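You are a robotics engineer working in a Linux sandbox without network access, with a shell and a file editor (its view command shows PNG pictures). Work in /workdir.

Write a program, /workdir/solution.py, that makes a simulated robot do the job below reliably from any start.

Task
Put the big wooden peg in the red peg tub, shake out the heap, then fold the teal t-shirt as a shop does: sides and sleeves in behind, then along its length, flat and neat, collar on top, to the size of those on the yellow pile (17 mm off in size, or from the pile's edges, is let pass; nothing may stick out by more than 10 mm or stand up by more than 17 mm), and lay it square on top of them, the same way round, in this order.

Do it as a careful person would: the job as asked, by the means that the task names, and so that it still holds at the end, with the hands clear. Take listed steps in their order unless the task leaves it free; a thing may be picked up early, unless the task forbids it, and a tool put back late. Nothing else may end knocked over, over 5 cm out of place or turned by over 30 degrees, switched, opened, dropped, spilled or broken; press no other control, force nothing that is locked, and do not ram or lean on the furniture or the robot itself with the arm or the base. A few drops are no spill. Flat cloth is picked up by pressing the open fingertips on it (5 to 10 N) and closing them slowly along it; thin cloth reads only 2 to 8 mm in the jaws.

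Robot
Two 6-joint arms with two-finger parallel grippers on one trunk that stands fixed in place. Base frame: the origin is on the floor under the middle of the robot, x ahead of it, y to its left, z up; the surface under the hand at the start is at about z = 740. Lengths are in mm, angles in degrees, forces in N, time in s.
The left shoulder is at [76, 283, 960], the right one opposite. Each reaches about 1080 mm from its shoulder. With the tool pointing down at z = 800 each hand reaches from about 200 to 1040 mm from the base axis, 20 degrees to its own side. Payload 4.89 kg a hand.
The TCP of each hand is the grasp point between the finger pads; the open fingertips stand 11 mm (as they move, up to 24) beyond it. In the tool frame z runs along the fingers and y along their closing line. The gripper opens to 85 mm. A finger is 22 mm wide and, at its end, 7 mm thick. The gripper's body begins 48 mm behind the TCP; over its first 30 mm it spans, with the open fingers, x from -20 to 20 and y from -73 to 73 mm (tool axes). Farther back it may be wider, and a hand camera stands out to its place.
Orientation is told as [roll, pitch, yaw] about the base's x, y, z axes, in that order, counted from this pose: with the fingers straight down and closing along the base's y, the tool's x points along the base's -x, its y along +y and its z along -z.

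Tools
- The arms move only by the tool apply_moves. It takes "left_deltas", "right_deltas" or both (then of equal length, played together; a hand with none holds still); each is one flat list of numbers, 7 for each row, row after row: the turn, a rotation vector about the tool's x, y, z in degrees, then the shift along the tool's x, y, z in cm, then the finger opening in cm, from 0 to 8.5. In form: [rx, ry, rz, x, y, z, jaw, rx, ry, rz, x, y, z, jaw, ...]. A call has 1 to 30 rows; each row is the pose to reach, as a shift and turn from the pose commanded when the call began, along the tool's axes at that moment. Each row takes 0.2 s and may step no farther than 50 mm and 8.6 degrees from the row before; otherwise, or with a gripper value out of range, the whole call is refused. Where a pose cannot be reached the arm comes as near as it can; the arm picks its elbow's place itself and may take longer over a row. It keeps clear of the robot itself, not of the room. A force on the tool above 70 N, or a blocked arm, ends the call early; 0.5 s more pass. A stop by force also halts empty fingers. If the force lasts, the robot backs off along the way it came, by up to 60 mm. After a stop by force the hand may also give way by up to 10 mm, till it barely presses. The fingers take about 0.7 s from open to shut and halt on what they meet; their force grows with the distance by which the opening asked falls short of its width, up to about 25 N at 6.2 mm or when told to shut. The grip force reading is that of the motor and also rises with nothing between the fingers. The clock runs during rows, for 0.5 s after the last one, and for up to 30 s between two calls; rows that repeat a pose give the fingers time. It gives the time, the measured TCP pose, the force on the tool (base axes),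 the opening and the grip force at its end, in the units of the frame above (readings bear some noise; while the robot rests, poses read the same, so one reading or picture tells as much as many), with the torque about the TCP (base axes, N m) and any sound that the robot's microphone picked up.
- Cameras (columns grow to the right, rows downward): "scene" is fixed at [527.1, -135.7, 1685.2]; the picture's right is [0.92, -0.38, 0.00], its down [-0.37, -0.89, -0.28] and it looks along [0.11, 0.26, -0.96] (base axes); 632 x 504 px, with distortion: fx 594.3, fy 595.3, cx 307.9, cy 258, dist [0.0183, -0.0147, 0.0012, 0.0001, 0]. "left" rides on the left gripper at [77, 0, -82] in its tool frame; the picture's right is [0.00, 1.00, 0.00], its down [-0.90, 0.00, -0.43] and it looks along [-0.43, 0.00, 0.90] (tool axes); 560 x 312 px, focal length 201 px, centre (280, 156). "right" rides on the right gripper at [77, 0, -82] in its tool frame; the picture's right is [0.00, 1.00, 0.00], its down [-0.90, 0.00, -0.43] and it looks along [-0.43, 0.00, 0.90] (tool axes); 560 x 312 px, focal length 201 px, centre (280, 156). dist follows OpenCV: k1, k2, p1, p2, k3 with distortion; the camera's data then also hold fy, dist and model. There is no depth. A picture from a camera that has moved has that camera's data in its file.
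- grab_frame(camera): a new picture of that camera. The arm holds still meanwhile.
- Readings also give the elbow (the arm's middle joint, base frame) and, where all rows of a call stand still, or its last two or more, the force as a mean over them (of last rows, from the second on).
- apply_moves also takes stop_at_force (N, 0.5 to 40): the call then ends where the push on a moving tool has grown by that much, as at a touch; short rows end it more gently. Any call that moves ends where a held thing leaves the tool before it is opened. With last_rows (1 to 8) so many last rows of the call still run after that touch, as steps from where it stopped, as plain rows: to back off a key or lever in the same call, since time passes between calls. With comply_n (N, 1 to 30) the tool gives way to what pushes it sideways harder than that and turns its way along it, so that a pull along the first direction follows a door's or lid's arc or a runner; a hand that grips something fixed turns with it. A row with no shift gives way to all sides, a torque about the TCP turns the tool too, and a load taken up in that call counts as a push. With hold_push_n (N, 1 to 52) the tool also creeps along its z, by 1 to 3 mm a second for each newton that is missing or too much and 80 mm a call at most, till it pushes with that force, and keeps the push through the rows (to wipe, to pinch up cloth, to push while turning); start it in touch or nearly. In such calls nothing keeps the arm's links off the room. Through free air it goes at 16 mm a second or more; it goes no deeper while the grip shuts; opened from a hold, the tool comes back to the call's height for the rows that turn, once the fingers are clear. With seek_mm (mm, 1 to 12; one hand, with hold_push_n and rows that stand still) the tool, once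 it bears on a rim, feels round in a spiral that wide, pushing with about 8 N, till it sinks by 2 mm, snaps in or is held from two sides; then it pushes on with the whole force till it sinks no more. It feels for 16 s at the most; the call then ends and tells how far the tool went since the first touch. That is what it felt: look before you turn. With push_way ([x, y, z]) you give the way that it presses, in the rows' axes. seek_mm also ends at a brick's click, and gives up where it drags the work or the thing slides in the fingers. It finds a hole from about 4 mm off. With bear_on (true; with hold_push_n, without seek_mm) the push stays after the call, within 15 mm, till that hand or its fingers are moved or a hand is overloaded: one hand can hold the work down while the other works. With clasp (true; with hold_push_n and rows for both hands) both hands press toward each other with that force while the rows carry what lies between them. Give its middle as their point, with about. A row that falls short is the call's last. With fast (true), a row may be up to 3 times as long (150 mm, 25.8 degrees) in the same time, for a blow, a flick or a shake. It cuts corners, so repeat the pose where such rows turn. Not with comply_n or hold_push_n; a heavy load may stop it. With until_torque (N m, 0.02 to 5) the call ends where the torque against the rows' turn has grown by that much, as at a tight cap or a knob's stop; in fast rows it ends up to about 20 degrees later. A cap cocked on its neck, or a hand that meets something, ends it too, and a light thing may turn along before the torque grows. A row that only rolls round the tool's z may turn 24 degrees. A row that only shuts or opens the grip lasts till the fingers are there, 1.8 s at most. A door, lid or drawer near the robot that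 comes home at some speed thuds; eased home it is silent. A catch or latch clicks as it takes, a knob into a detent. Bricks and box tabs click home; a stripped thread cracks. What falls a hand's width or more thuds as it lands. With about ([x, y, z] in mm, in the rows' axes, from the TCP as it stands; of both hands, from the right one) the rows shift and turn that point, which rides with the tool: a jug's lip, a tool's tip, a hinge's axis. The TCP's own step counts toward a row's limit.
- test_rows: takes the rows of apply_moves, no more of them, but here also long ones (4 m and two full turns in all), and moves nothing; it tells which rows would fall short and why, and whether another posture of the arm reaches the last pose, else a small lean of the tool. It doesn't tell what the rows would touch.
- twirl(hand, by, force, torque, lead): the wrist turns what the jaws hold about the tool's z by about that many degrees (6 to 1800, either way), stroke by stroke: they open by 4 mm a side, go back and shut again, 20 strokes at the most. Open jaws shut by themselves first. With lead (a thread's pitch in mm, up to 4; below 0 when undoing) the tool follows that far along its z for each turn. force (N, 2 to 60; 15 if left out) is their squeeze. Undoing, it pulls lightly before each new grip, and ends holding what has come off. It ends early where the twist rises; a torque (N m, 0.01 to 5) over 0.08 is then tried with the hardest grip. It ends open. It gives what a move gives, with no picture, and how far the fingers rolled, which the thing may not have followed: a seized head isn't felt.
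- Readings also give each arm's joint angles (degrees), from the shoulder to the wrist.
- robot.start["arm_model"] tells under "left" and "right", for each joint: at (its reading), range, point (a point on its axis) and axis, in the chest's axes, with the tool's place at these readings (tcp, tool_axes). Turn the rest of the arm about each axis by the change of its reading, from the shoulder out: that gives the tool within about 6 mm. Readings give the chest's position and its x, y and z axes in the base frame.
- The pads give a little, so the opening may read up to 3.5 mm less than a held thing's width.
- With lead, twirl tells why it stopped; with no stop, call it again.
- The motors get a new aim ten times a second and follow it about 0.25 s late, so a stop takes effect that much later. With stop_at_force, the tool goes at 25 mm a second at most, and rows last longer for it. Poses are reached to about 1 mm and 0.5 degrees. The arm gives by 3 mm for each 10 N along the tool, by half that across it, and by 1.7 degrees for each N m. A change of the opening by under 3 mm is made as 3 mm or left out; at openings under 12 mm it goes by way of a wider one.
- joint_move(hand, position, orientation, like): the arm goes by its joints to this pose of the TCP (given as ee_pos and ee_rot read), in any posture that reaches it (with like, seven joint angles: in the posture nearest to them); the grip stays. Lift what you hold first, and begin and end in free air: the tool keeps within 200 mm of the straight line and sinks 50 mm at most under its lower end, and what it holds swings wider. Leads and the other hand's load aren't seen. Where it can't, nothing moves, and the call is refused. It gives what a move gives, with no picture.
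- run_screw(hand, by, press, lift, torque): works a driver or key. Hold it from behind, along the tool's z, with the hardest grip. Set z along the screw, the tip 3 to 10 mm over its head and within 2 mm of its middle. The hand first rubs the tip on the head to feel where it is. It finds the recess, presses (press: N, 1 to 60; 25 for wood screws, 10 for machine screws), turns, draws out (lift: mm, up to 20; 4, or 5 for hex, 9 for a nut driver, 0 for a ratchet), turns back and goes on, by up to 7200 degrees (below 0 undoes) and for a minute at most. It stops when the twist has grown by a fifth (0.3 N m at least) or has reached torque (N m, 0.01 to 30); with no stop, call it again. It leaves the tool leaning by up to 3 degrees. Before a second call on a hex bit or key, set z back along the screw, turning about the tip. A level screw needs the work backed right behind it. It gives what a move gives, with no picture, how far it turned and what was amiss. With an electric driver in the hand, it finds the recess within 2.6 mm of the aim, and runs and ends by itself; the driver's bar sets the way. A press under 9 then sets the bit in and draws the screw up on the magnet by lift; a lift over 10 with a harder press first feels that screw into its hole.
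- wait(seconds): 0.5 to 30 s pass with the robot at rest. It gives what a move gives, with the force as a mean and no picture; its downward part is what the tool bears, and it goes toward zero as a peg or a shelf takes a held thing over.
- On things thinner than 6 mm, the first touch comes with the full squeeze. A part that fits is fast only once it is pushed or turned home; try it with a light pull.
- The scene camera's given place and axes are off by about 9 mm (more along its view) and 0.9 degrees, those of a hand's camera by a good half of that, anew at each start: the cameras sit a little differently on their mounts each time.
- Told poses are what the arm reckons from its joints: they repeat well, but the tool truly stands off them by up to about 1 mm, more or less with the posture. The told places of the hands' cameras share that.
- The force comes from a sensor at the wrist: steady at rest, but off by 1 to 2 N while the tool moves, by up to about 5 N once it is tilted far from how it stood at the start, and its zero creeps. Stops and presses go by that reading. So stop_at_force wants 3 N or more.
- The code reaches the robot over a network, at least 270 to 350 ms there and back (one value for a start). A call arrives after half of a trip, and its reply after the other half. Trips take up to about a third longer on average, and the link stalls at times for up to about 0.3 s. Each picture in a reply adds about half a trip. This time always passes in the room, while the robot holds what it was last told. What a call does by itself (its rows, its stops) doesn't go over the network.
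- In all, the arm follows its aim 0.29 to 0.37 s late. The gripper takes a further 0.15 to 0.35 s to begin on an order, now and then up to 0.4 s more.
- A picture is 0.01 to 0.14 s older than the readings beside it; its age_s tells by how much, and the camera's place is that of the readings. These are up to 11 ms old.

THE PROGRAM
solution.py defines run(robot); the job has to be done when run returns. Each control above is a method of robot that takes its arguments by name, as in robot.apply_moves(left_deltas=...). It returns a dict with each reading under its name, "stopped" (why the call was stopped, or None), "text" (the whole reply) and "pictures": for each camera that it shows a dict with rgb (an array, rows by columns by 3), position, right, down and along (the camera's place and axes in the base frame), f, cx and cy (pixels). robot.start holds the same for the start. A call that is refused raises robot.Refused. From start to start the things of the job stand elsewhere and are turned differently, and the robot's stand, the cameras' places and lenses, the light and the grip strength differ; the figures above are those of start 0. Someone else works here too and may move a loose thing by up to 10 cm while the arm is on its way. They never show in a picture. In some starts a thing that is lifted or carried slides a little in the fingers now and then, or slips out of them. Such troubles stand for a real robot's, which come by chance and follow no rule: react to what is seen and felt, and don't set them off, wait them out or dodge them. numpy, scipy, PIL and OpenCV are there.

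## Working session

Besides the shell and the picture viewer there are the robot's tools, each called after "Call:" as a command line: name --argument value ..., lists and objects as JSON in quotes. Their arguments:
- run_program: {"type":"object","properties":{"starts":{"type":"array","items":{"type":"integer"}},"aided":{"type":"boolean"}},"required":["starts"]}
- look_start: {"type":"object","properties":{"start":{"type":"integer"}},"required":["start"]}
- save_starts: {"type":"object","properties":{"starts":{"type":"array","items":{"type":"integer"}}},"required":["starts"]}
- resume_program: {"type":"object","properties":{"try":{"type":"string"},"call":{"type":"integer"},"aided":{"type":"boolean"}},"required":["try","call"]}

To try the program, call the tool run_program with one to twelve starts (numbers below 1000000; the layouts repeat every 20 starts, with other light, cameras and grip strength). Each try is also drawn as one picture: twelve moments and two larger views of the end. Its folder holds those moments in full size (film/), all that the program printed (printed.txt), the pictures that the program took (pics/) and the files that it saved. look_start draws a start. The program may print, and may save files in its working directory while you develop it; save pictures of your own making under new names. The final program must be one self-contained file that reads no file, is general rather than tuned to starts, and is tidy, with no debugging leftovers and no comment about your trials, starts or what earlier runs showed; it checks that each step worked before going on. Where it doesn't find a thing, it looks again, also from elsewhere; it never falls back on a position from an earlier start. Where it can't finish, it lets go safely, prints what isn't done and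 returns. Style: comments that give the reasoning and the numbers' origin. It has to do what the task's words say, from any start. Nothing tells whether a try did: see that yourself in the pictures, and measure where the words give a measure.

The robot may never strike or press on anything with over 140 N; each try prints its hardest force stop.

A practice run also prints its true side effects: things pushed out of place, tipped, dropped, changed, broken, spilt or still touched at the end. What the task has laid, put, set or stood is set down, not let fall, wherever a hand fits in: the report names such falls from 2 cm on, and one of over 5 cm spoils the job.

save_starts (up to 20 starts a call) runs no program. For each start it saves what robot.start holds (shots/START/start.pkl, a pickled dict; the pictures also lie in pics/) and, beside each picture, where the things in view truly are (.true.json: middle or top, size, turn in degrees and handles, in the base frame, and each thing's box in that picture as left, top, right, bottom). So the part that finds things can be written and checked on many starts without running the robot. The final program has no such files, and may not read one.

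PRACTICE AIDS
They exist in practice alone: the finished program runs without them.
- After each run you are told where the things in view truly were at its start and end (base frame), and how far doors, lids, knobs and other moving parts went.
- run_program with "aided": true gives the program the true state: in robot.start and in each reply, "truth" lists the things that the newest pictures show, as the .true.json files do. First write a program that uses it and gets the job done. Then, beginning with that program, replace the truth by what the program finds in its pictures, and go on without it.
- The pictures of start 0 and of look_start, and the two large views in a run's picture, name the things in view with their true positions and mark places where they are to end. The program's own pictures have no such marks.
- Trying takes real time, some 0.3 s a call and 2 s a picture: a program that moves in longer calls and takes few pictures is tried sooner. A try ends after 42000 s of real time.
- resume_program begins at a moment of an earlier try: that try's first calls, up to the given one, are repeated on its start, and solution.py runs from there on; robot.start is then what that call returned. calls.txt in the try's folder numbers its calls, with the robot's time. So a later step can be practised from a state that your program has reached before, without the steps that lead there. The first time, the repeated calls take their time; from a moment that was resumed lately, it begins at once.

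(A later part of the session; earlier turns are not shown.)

```bash
cd /workdir && sed -n 262,332p dev/job.py; cat dev/cloth.py
```

```text
        """
        options = []
        for turn, lean in product(turns, range(-44, 45, 4)):
            outward = heading(bearing(grip.outward) + turn)
            pose = Pose(at(grip.spot + outward * grip.jaw / 2, self.table + 2 + 11 * math.sin(math.radians(abs(lean)))),
                        wrist_yaw(bearing(outward) - 90, grip.near, grip.turn),
                        left_of(outward) * lean - outward * math.degrees(grip.step / (grip.jaw + 7)), grip.jaw)
            points = hand_points(pose)
            if (points[4:, 2].min() > self.table + 10 and all(box.distance(points).min() > 1 for box in self.obstacles)
                    and arm_links(hand, pose) and arm_links(hand, pose.shifted(0, 0, 40))):
                options.append((abs(lean) + 1.5 * abs(turn), pose, outward))
        return sorted(options, key=lambda option: option[0])

    def plan_pinch(self, grips, turns=(0, 10, -10, 20, -20, 30, -30, 45, -45)):
        """The cheapest poses for the grips that keep the arms apart, as hand -> (pose, outward); or None."""
        choices = sorted(product(*(self.grip_poses(hand, grip, turns) for hand, grip in grips.items())),
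                         key=lambda choice: sum(option[0] ** 2 for option in choice))
        for choice in choices[:400]:
            plan = {hand: option[1:] for hand, option in zip(grips, choice)}
            if len(plan) == 1 or arm_clearance({hand: pose for hand, (pose, _) in plan.items()}) > ARM_GAP:
                return plan
        return None

    def pinch(self, plan, above=70, clear_of=None):
        """Presses the open fingers on the cloth with 7 N and shuts them along it; tells whether all hands hold it.

        If only one hand pinches, the other waits clear of the place where it will go.
        """
        if plan is None:
            raise Mishap("the hands cannot get at the cloth")
        poses = {hand: pose for hand, (pose, _) in plan.items()}
        idle = {hand: self.aside(hand, clear_of) for hand in HANDS if hand not in plan}
        hover = {hand: within_reach(hand, pose.shifted(0, 0, above)) for hand, pose in poses.items()}
        self.arms.travel({**idle, **hover}, {hand: pose.shifted(0, 0, 6) for hand, pose in poses.items()})
        if all(np.linalg.norm(self.arms.pose[hand].tip - pose.tip) < 16 for hand, pose in poses.items()):
            rows = {}
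            for hand, (pose, outward) in plan.items():
                jaws = [pose.jaw] * 2 + list(np.arange(pose.jaw - 8, 11, -8)) + [0.0] * 2
                rows[hand] = [pose.but(tip=pose.tip - at(outward * (pose.jaw - max(jaw, 4)) / 2, 0), jaw=jaw) for jaw in jaws]
            self.arms.play(rows, hold_push_n=7)
            say(self, "pinched")  # DEV
            if all(CLOTH_IN_JAWS < self.arms.gap(hand) < 16 for hand in plan):
                return True
        self.let_go(plan, vec(0, 0))
        return False

    def carry(self, *legs, **options):
        """Moves with cloth in the hands, and checks that it stays there."""
        self.arms.move(*legs, **options)
        say(self, "carried")  # DEV
        for hand, goal in legs[-1].items():
            if self.arms.gap(hand) < CLOTH_IN_JAWS:
                raise Mishap("the cloth slipped out of a hand")
            if not options.get("stop_at_force") and np.linalg.norm(self.arms.pose[hand].tip - goal.tip) > 35:
                raise Mishap("an arm was held up")

    def let_go(self, hands, wipe, jaw=30.0, rise=3.0):
        """Opens the fingers a little, strokes the end that they held flat along wipe, and lifts them."""
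        opened = {hand: self.arms.pose[hand].but(jaw=jaw) for hand in hands}
        self.arms.move(opened)
        legs = [{hand: pose.shifted(*(share * wipe), height) for hand, pose in opened.items()}
                for share, height in ((1, rise), (1.3, 45), (1.3, 90))]
        self.arms.move(*(map(keep_apart, legs) if len(opened) == 2 else legs), step=23)

    def stretch(self, facing, most, step):
        """Draws the hands apart till the edge between them is taut, and eases it again."""
        span, poses = Span.of(self.arms.pose, facing), dict(self.arms.pose)
        across = left_of(heading(span.facing))
        self.carry({hand: pose.shifted(*(across * SIDE[hand] * max(most / 2 - span.half, 1)), 0) for hand, pose in poses.items()},
                   step=step, stop_at_force=4)
        span = Span.of(self.arms.pose, facing)


# ---------------------------------------------------------------- reading the shirt

BODY_WIDTH, SHIRT_LENGTH, SLEEVE_SPAN = 306.0, 435.0, 470.0     # of the shirt lying flat


class Cloth:
    """The teal shirt's outline as seen from above."""

    def __init__(self, pictures, grid):
        self.grid = grid
        self.rgb, seen = top_view(pictures, grid)
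        teal = is_teal(self.rgb) & seen
        self.area = teal.sum() * grid.step ** 2
        if self.area < 5000:
            self.area = 0
            return
        # The white sun on its front is 2 to 3 times as bright as the cloth, and has at most 1.25 times
        # as much red as blue; the pale board has 1.4 times.
        light = self.rgb.sum(axis=2)
        sun = (~teal & (light > 1.7 * np.median(light[teal])) & (self.rgb[..., 0] < 1.32 * self.rgb[..., 2])
               & (ndimage.distance_transform_edt(~teal) < 26 / grid.step))
        self.mask = largest_patch(teal | ndimage.binary_dilation(sun, iterations=2))
        self.face_up = largest_patch(sun & self.mask).sum() * grid.step ** 2 > 200      # the whole disc has 2100 mm2
        self.print_area = largest_patch(sun & self.mask).sum() * grid.step ** 2  # DEV
        self.whole = not (ndimage.binary_dilation(self.mask) & ~ndimage.binary_erosion(seen)).any()
        rim = cv2.findContours(self.mask.astype(np.uint8), cv2.RETR_EXTERNAL, cv2.CHAIN_APPROX_NONE)[0][0]
        rim = ndimage.gaussian_filter1d(grid.place(rim[:, 0, ::-1]), 1.0, axis=0, mode="wrap")
        way = np.r_[0, np.cumsum(np.linalg.norm(np.diff(rim, axis=0), axis=1))]
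        self.points = np.stack([np.interp(np.arange(0, way[-1], 2.0), way, xy) for xy in rim.T], axis=1)
        self.middle = (self.points.min(axis=0) + self.points.max(axis=0)) / 2

    def covers(self, places):
        cells = np.moveaxis(self.grid.cell(places), -1, 0)
        return ndimage.map_coordinates(self.mask, cells, order=0)

    def share(self, frame, us, vs):
        """Which part of a rectangle in a frame is covered."""
        u, v = np.meshgrid(np.arange(*us, 5.0), np.arange(*vs, 5.0))
        return self.covers(frame.place(u[..., None], v[..., None])).mean()

    def corners(self):
        """Outward corners as (place, direction, sharpness); a right angle has a sharpness of 15."""
        bulge = self.points - (np.roll(self.points, 11, axis=0) + np.roll(self.points, -11, axis=0)) / 2
        sharpness = np.linalg.norm(bulge, axis=1) * self.covers(self.points - bulge)
        peaks = (sharpness > 6) & (sharpness == ndimage.maximum_filter1d(sharpness, 21, mode="wrap"))
        return [(self.points[k], unit(bulge[k]), sharpness[k]) for k in np.flatnonzero(peaks)]

    def corner_pairs(self, hem=None):
        """Pairs of corners, first those most likely to be the sleeves: sharp, far apart and in line with the hem."""
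        def merit(pair):
            (a, _, sharp_a), (b, _, sharp_b) = pair
            return np.linalg.norm(a - b) + 4 * (sharp_a + sharp_b) - (abs((a - b) @ hem.axis) if hem else 0)

        return sorted(combinations(self.corners(), 2), key=merit, reverse=True)

    def hem(self, expected):
        """The hem, if it lies open, as a frame that points to the collar.

        It is the straight edge between two corners behind which the cloth is one body wide.
        A side can look much the same, so the expected direction of the collar decides close calls.
        """
        best = (0.75, None)
        for (a, _, _), (b, _, _) in self.corner_pairs():
            width, axis = np.linalg.norm(a - b), left_of(unit(a - b))
            hem = Box((a + b) / 2, axis if axis @ (self.middle - a) > 0 else -axis, width=width)
            if 250 < width < 325 and hem.local(self.points)[:, 0].min() > -28:
                beside = max(self.share(hem, (20, 110), vs) for vs in ((-205, -175), (175, 205)))
                score = (min(self.share(hem, us, (-130, 131)) for us in ((18, 45), (45, 150)))
                         - beside - abs(width - 292) / 300 + 0.15 * (hem.axis @ expected))
                best = max(best, (score, hem), key=lambda entry: entry[0])
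        return best[1]

    def neck(self, frame):
        """The middle between the collar's tips, given a frame whose u runs from the collar to the hem.

        The tips are the ends of the convex hull's edge that bridges the neck.
        """
        local = frame.local(self.points)
        hull = cv2.approxPolyDP(cv2.convexHull(local.astype(np.float32)), 1.5, True)[:, 0]
        middle = (local[:, 0].min() + local[:, 0].max()) / 2
        for a, b in zip(hull, np.roll(hull, 1, axis=0)):
            if a[0] < middle and a[1] * b[1] <= 0 and 75 < np.linalg.norm(a - b) < 135:
                return frame.place(*(a + b) / 2)
        return None

    def edge(self, frame, side, start, end):
        """The outermost point (u, distance from the middle line) on one side, between two values of u."""
        local = frame.local(self.points) * (1, side)
        local = local[(local[:, 0] >= start) & (local[:, 0] <= end)]
        return local[np.argmax(local[:, 1])] if len(local) else vec(start, 0)

    def end(self, frame, v):
        """The largest u of the cloth, in a strip as wide as a finger."""
        local = frame.local(self.points)
        return local[np.abs(local[:, 1] - v) < 11, 0].max(initial=-40)

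    def sides(self, frame, us):
        """How far the cloth reaches to the left and to the right of the middle line, at each value of u."""
        return np.array([[self.edge(frame, side, u - 8, u + 8)[1] for u in us] for side in (1, -1)])

    def centred(self, frame, start, end):
        """The frame, shifted and turned onto the cloth's middle line between two values of u."""
        us = np.linspace(start, end, 12)
        left, right = self.sides(frame, us)
        slope, offset = np.polyfit(us, (left - right) / 2, 1)
        return Box(frame.place(0, offset), heading(bearing(frame.axis) + math.degrees(slope)), width=np.mean(left + right))

    def flat_shirt(self, hem):
        """The shirt's frame, from the neck to the hem, if it lies spread out and face down."""
        neck = self.neck(Box(hem.centre, -hem.axis))
        if neck is None or self.face_up:
            return None
        shirt = Box(neck, unit(hem.centre - neck), np.linalg.norm(hem.centre - neck))
        body = np.array([[self.edge(shirt, side, u, u + 10)[1] for side in (1, -1)] for u in range(210, 391, 30)])
        shoulders = [self.edge(shirt, side, 40, 90)[1] for side in (1, -1)]
        log("flat?", round(shirt.length), body.round().T.tolist(), np.round(shoulders), round(bearing(shirt.axis), 1), round(bearing(-hem.axis), 1))  # DEV
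        spread = (abs(shirt.length - SHIRT_LENGTH) < 30 and body.sum(axis=1).mean() > BODY_WIDTH - 14
                  and body.min() > BODY_WIDTH / 2 - 20 and min(shoulders) > BODY_WIDTH / 2 - 5)
        return shirt if spread else None
```

View /workdir/v/a.png

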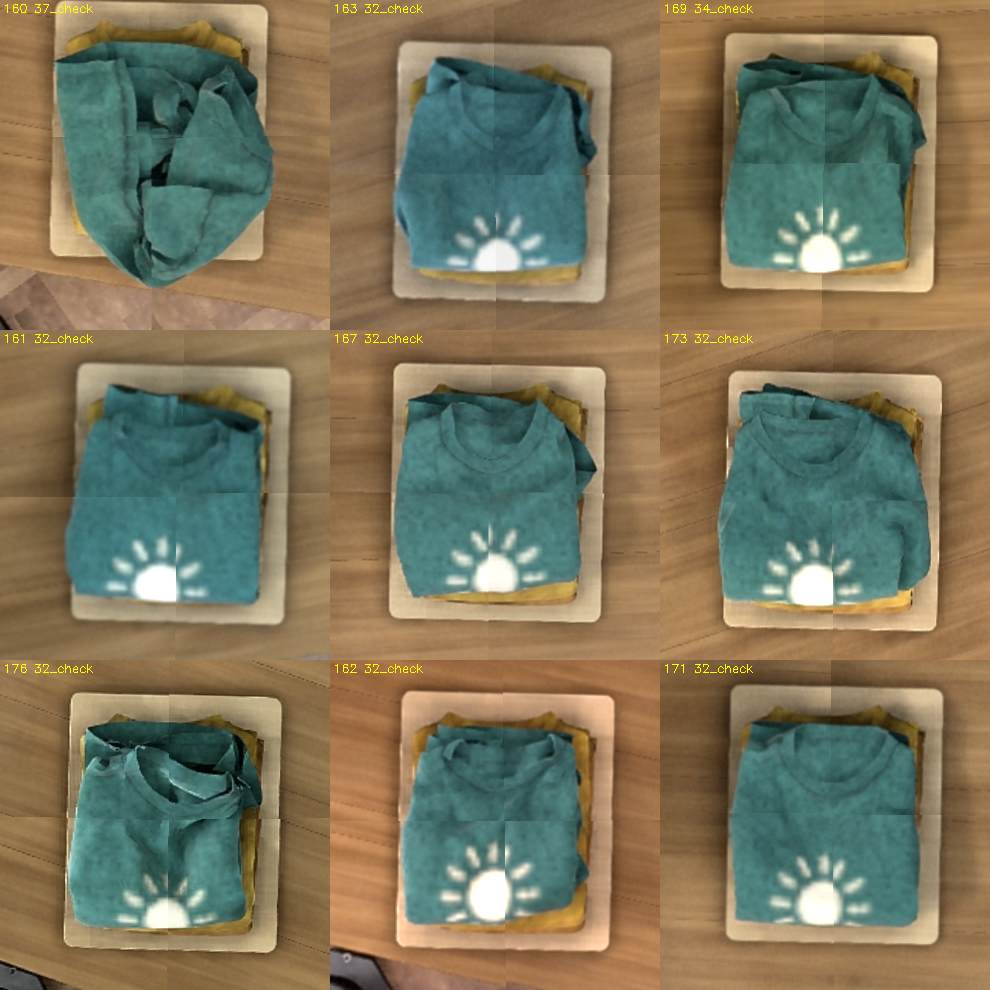

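```bash
cd /workdir && python3 dev/maps.py 015 160,163,169,161,167,173,176,162,171,165,177,166 across 250 165 4; cp v/a.png v/b.png; python3 dev/maps.py 015 160,163,169,161,167,173,176,162,171,165,177,166 'sides' 250 270 6; cp v/a.png v/c.png
```

```text
(no output)
```

View /workdir/v/b.png

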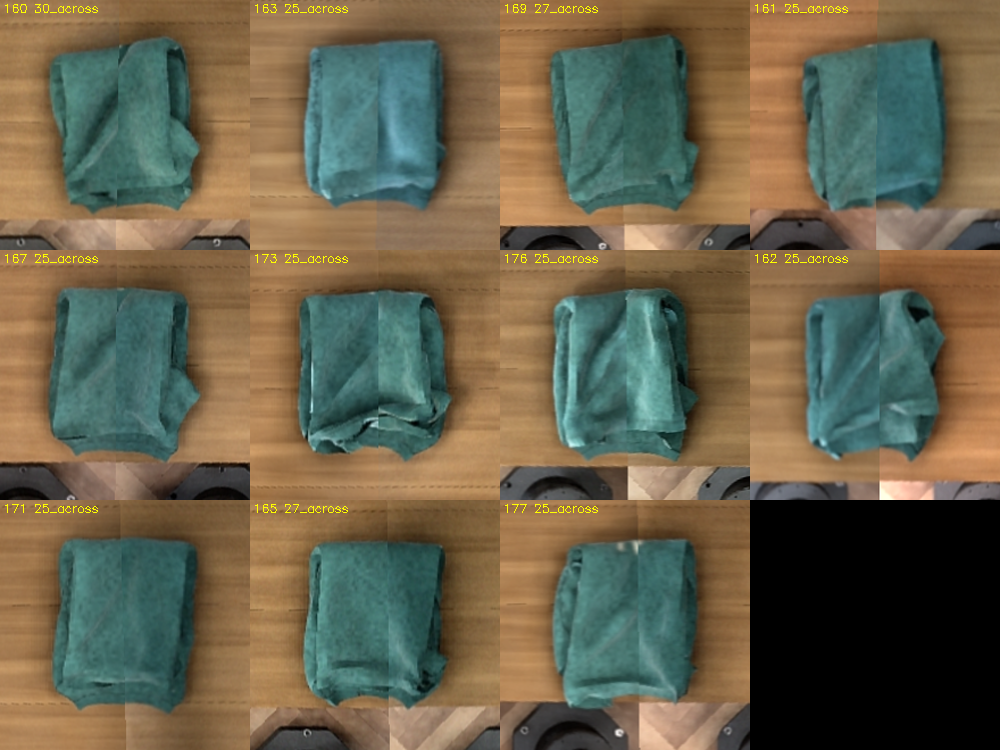

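View /workdir/v/c.png

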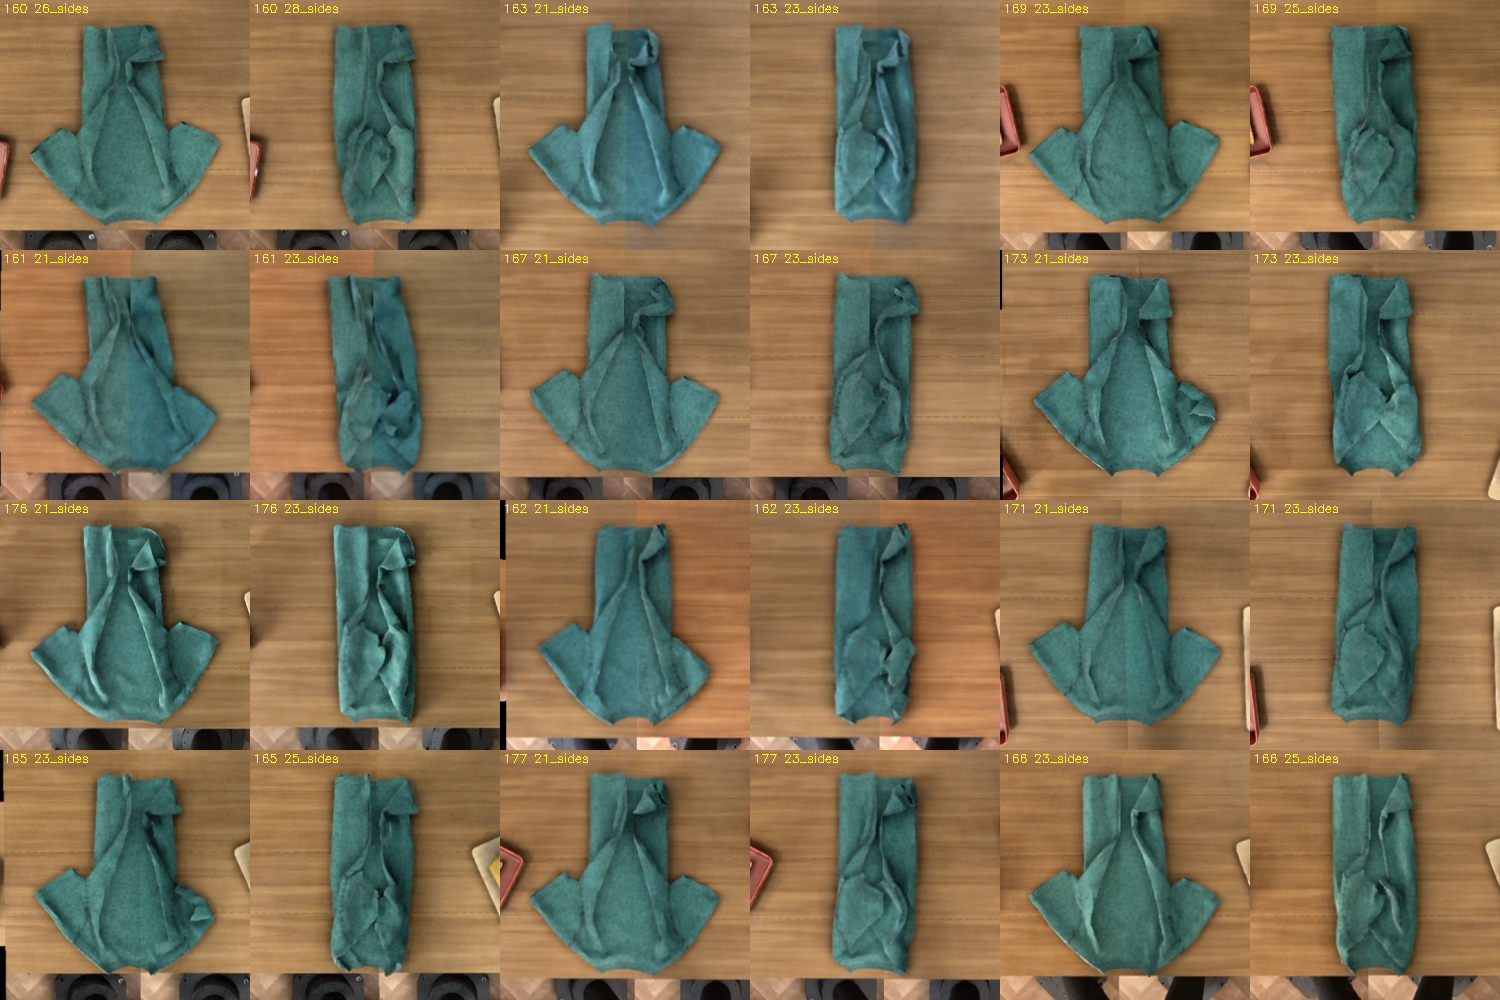

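View /workdir/runs/015_start171/film.png

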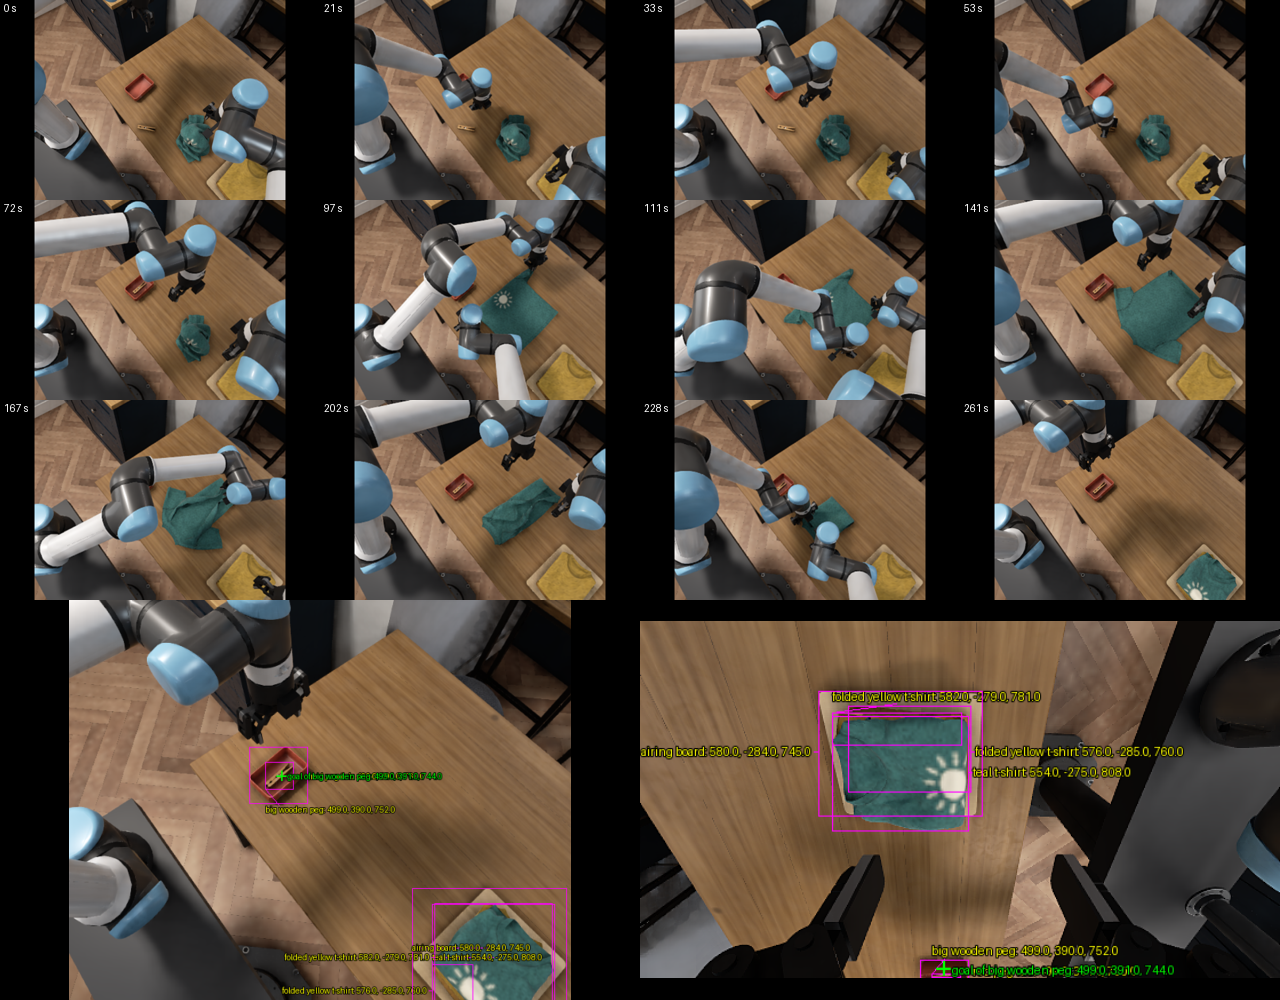

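```bash
cd /workdir; cat dev/off.py; cat dev/lg.sh; W=230 dev/lg.sh runs/015_start171 | tail -60
```

```text
import sys,glob,json,os,time,pickle; sys.path.insert(0,'/workdir/dev')
import lib0
from lib0 import sheet
for f in ('core','camera','find','cloth'):
    if os.path.exists(f'/workdir/dev/{f}.py'): exec(open(f'/workdir/dev/{f}.py').read())
def log(*a): print(*a)
np.set_printoptions(suppress=True,linewidth=200)
RUNS=sorted(glob.glob('/workdir/runs/01[01]_start*'),key=lambda s:s[-3:])
def P(run,tag,hand,jaw=85,mounts=None):
    d=lib0.load(f'{run}/{tag}_{hand}.png'); p=Picture.of(d,jaw)
    return p if mounts is None else p.corrected(mounts[hand])
def TR(run,tag,hand): return json.load(open(f'{run}/{tag}_{hand}.json'))['truth']
def bgr(rgb,gain=None):
    g=110/max(np.median(rgb[...,0]),1) if gain is None else gain
    return np.clip(rgb[::-1,::-1,::-1]*g*1.3,0,255).astype(np.uint8).copy()
def K(f):
    d=lib0.load(f); return Picture.of(d,d['jaw']).corrected(d['mount'])
def sweep(pics,grid,zs,win=7,pairs=None):
    cost=[]
    for z in zs:
        vs=[]
        for p in pics:
            rgb,ok=replace(grid,z=z).view(p); L=np.log(rgb.sum(2)+20); L=blur(L,0.7/grid.step)-blur(L,4/grid.step); vs.append((L,ok))
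        s=0; n=1e-6
        for i,j in pairs or combinations(range(len(pics)),2):
            a,b=vs[i][0],vs[j][0]; ok=vs[i][1]&vs[j][1]; w=win/grid.step
            a=np.tanh(a/0.03); b=np.tanh(b/0.03)
            s=s+ok*blur(a*b,w)/np.sqrt(blur(a*a,w)*blur(b*b,w)+1e-9); n=n+ok
        cost.append(s/n)
    cost=np.array(cost); return np.array(zs)[cost.argmax(0)],cost.max(0)
def hcol(h,lo,hi): return cv2.applyColorMap(np.clip((h[::-1,::-1]-lo)*255/(hi-lo),0,255).astype(np.uint8),cv2.COLORMAP_TURBO)
#!/bin/bash
# usage: lg.sh run_dir [from to]: compact log
sed -E "s/'own_corners.*'top_z'/top/; s/, 'corners.*//; s/np.float64//g; s/array//g; s/; the commanded pose now lies on the row's line, as far along as the tool got//; s/\[\"(left|right) joints allow[^]]*\]\"[^]]*\]//; s/the force on the tool changed by as much as was asked/touch/; s/, length=0.0//; s/, top=0.0//; s/([0-9]\.[0-9])[0-9]+/\1/g; s/\.0([], ])/\1/g; s/, /,/g" $1/log.txt | sed -n "${2:-1},${3:-999}p" | cut -c1-${W:-230}
  not arrived: stopped in row 8 (right hand): touch  {'right': (([ 613.,-242., 745.]),([ 614.,-243., 791.]))}
survey 740 Box(centre=([332.,  0.]),axis=([1.,0.]),width=0.0) Box(centre=([498.3,387. ]),axis=([1. ,0.1]),length=145.9,width=103,top=770.0) Box(centre=([ 580.1,-278.1]),axis=([1.,0.]),length=218.7,width=184.6,top=(790.9)) Box(cent
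layout 11 BITE 24 11
in tub 0 Box(centre=([499. ,390.4]),axis=([1. ,0.1]),length=141.1,width=91.8,top=(780.0))
  not arrived: stopped in row 11 (left hand): touch  {'left': (([499.,390.,740.]),([500.,391.,746.]))}
in tub 1375 Box(centre=([499. ,390.4]),axis=([1. ,0.1]),length=140.9,width=91.6,top=(780.0))
bench Box(centre=([452., 90.]),axis=([1.,0.]),width=0.0) 8.1
== spread 67.5
look 15 area 27868.5 True {top: 851,'lies_open': 0.2
hem None print 0.0
    pinched t 78.1 w241 | l [638,53,740] y-89 l[0,0] F[2.2,-0.2,6.4] gap 2.2 | r [461,-51,739] y123 l[0,0] F[-1.8,-2.8,10] gap 2.5 clr 72
    carried t 81.2 w348 | l [731,-71,1119] y-120 l[2,-8] F[-0.1,0.4,-0.9] gap 2.2 | r [528,-71,1119] y93 l[0,7] F[0.3,-0.7,-0.7] gap 2.5 clr 59
    carried t 89.7 w554 | l [880,-71,1119] y-120 l[21,-20] F[-3.2,1.8,-1.2] gap 2.2 | r [379,-72,1119] y93 l[0,7] F[2.7,-0.1,-0.4] gap 2.5 clr 165
taut at 500
    carried t 92.6 w637 | l [875,-69,1110] y-120 l[23,-14] F[-1.6,1.6,-0.6] gap 2.2 | r [385,-70,1111] y93 l[0,0] F[1.5,-0.3,-0.2] gap 2.5 clr 140
    carried t 96.7 w754 | l [886,220,761] y-120 l[0,-7] F[-1.1,0,-0.3] gap 2.2 | r [395,218,759] y93 l[0,14] F[1.3,-0.2,-0.1] gap 2.5 clr 61
== spread 100.7
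look 17 area 102064.5 True {top: 777,'lies_open': 0.7
hem Box(centre=([661.3,-46.8]),axis=([-0., 1.]),width=(302.9)) print 1584.0
    pinched t 113.6 w888 | l [524,-36,741] y3 l[0,0] F[0.3,-2.1,6.2] gap 2.9 | r [798,-23,740] y3 l[0,0] F[0,-2.8,6.6] gap 2.9 clr 77
    carried t 119.2 w1023 | l [350,227,1203] y-90 l[0,0] F[0,0,-0.2] gap 2.9 | r [352,-44,1204] y-90 l[0,0] F[0.5,-0.9,-0.5] gap 2.9 clr 126
  not arrived: stopped in row 9 (left hand): touch "] {'left': (([ 350., 249.,1203.]),([ 350., 245.,1203.])),'right': (([ 353., -67.,1204.]),([ 353., -62.,1204.]))}
    carried t 122.1 w1095 | l [350,245,1203] y-90 l[0,0] F[-0.5,-3.7,-0.2] gap 2.9 | r [353,-62,1204] y-90 l[0,0] F[-0.3,3.1,-0.2] gap 2.9 clr 162
taut at 307
    carried t 124.9 w1166 | l [340,240,1201] y-90 l[0,0] F[-0.4,-2.4,0.1] gap 2.9 | r [343,-61,1201] y-90 l[0,0] F[0,2,-0.4] gap 2.9 clr 156
    carried t 131 w1327 | l [854,242,751] y-91 l[0,0] F[-0.6,-3.5,0.2] gap 2.9 | r [852,-63,749] y-91 l[0,0] F[-0.4,2,0.7] gap 2.9 clr 160
== spread 135.2
look 19 area 148772.2 True {top: 757,'lies_open': 0.9
flat? 435 [[163,164,164,163,163,161,157],[157,157,158,157,157,157,157]] [239. 225.] -2.4 -1.4
== sides 141.0
    pinched t 148.5 w1469 | l [520,497,970] y-90 l[0,0] F[0.2,-0.3,0.3] gap 85.3 | r [777,-52,740] y-2 l[0,0] F[0.2,-2.2,8.1] gap 2.5 clr 417
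fold in right 335 133 24
    carried t 150.9 w1528 | l [520,497,970] y-90 l[0,0] F[0.1,-0.3,0.1] gap 85.3 | r [781,60,755] y-2 l[5,-26] F[0,-0.9,-0.6] gap 2.5 clr 302
    pinched t 160.9 w1628 | l [790,225,740] y-2 l[0,0] F[-0.1,2.3,6.9] gap 3.2 | r [518,-302,971] y-2 l[0,0] F[-0.3,-0.2,0] gap 85 clr 449
fold in left 335 139 18
    carried t 163.4 w1685 | l [782,100,754] y-2 l[1,30] F[1.2,-0.5,1.9] gap 2.5 | r [518,-302,971] y-2 l[0,0] F[0,-0.4,-0.3] gap 85 clr 243
look 21 area 99056.2 True {top: 783,'lies_open': 0.6
profile [460.1  95.3] -2.4 ends [428,421,427] [131,156,179,204,206,183,136,88,86,85,84,84,83] [136,159,179,199,204,185,134,89,88,84,79,80,81]
== sides 170.8
    pinched t 178.4 w1833 | l [519,495,969] y-90 l[0,0] F[0.1,-0.2,-0.1] gap 85 | r [605,-93,740] y-2 l[0,0] F[0,-3.2,8.1] gap 3.2 clr 411
fold in right 152 180 -11
    carried t 181.4 w1907 | l [519,495,969] y-90 l[0,0] F[-0.1,-0.2,-0.1] gap 85 | r [613,100,761] y-2 l[-1,-30] F[-0.2,-0.6,-0.8] gap 2.5 clr 196
    pinched t 191.4 w2032 | l [621,274,740] y-2 l[0,0] F[0.4,2.3,7] gap 2.5 | r [518,-304,971] y-2 l[0,0] F[0.1,-0.3,-0.2] gap 85.3 clr 456
fold in left 152 182 -14
    carried t 194.7 w2111 | l [611,74,761] y-2 l[1,30] F[1.3,-0.9,1.3] gap 2.5 | r [518,-304,971] y-2 l[0,0] F[0,-0.3,-0.3] gap 85.3 clr 148
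look 23 area 70458.7 True {top: 774,'lies_open': 0.4
profile [460.1  94.5] -2.4 ends [427,421,427] [92,92,90,87,88,89,90,89,86,85,86,85,83] [75,83,84,83,87,89,88,88,87,84,79,77,78]
== across 202.5
    pinched t 209 w2270 | l [868,139,743] y-93 l[0,-8] F[1.9,0.8,7.2] gap 2.5 | r [863,22,745] y87 l[0,8] F[2.5,-0.3,6.5] gap 4 clr 62
    carried t 213.8 w2399 | l [500,155,763] y-93 l[39,-18] F[0.4,2.8,-0.3] gap 2.5 | r [493,40,766] y87 l[41,14] F[1.2,0.2,0.4] gap 1.4 clr 89
look 25 area 38137.5 True {top: 785,'lies_open': 0.2
profile [460.3  98.6] -2.8 ends [220,225,223] [90,91,89,86,89,89] [84,90,92,90,91,91]
== pile 223.7
bite 73 hem 49 90 88 84
    pinched t 232.9 w2732 | l [539,164,743] y-94 l[7,-5] F[1,0.3,13.1] gap 7.9 | r [526,31,746] y86 l[8,3] F[-2.3,0.1,8.5] gap 8.6 clr 61
    carried t 239.5 w2973 | l [452,-215,974] y-87 l[0,0] F[0.1,0.1,-0.1] gap 7.2 | r [455,-352,974] y93 l[0,7] F[0,-0.1,-0.4] gap 8.3 clr 62
    carried t 244.6 w3168 | l [618,-206,807] y-87 l[-26,-5] F[-0.4,-1,0.9] gap 7.2 | r [621,-344,807] y93 l[-30,6] F[-1.7,0.3,1.7] gap 8.3 clr 73
== check 248.6
look 32 area 32917 True {top: 837,'lies_open': 0.2
FINAL {'far': [93,92,90],'near': [109,111,110],'left': [97,95,98,98,94,89,79],'right': [89,90,91,87,87,87,79],'top': 837.0}
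```

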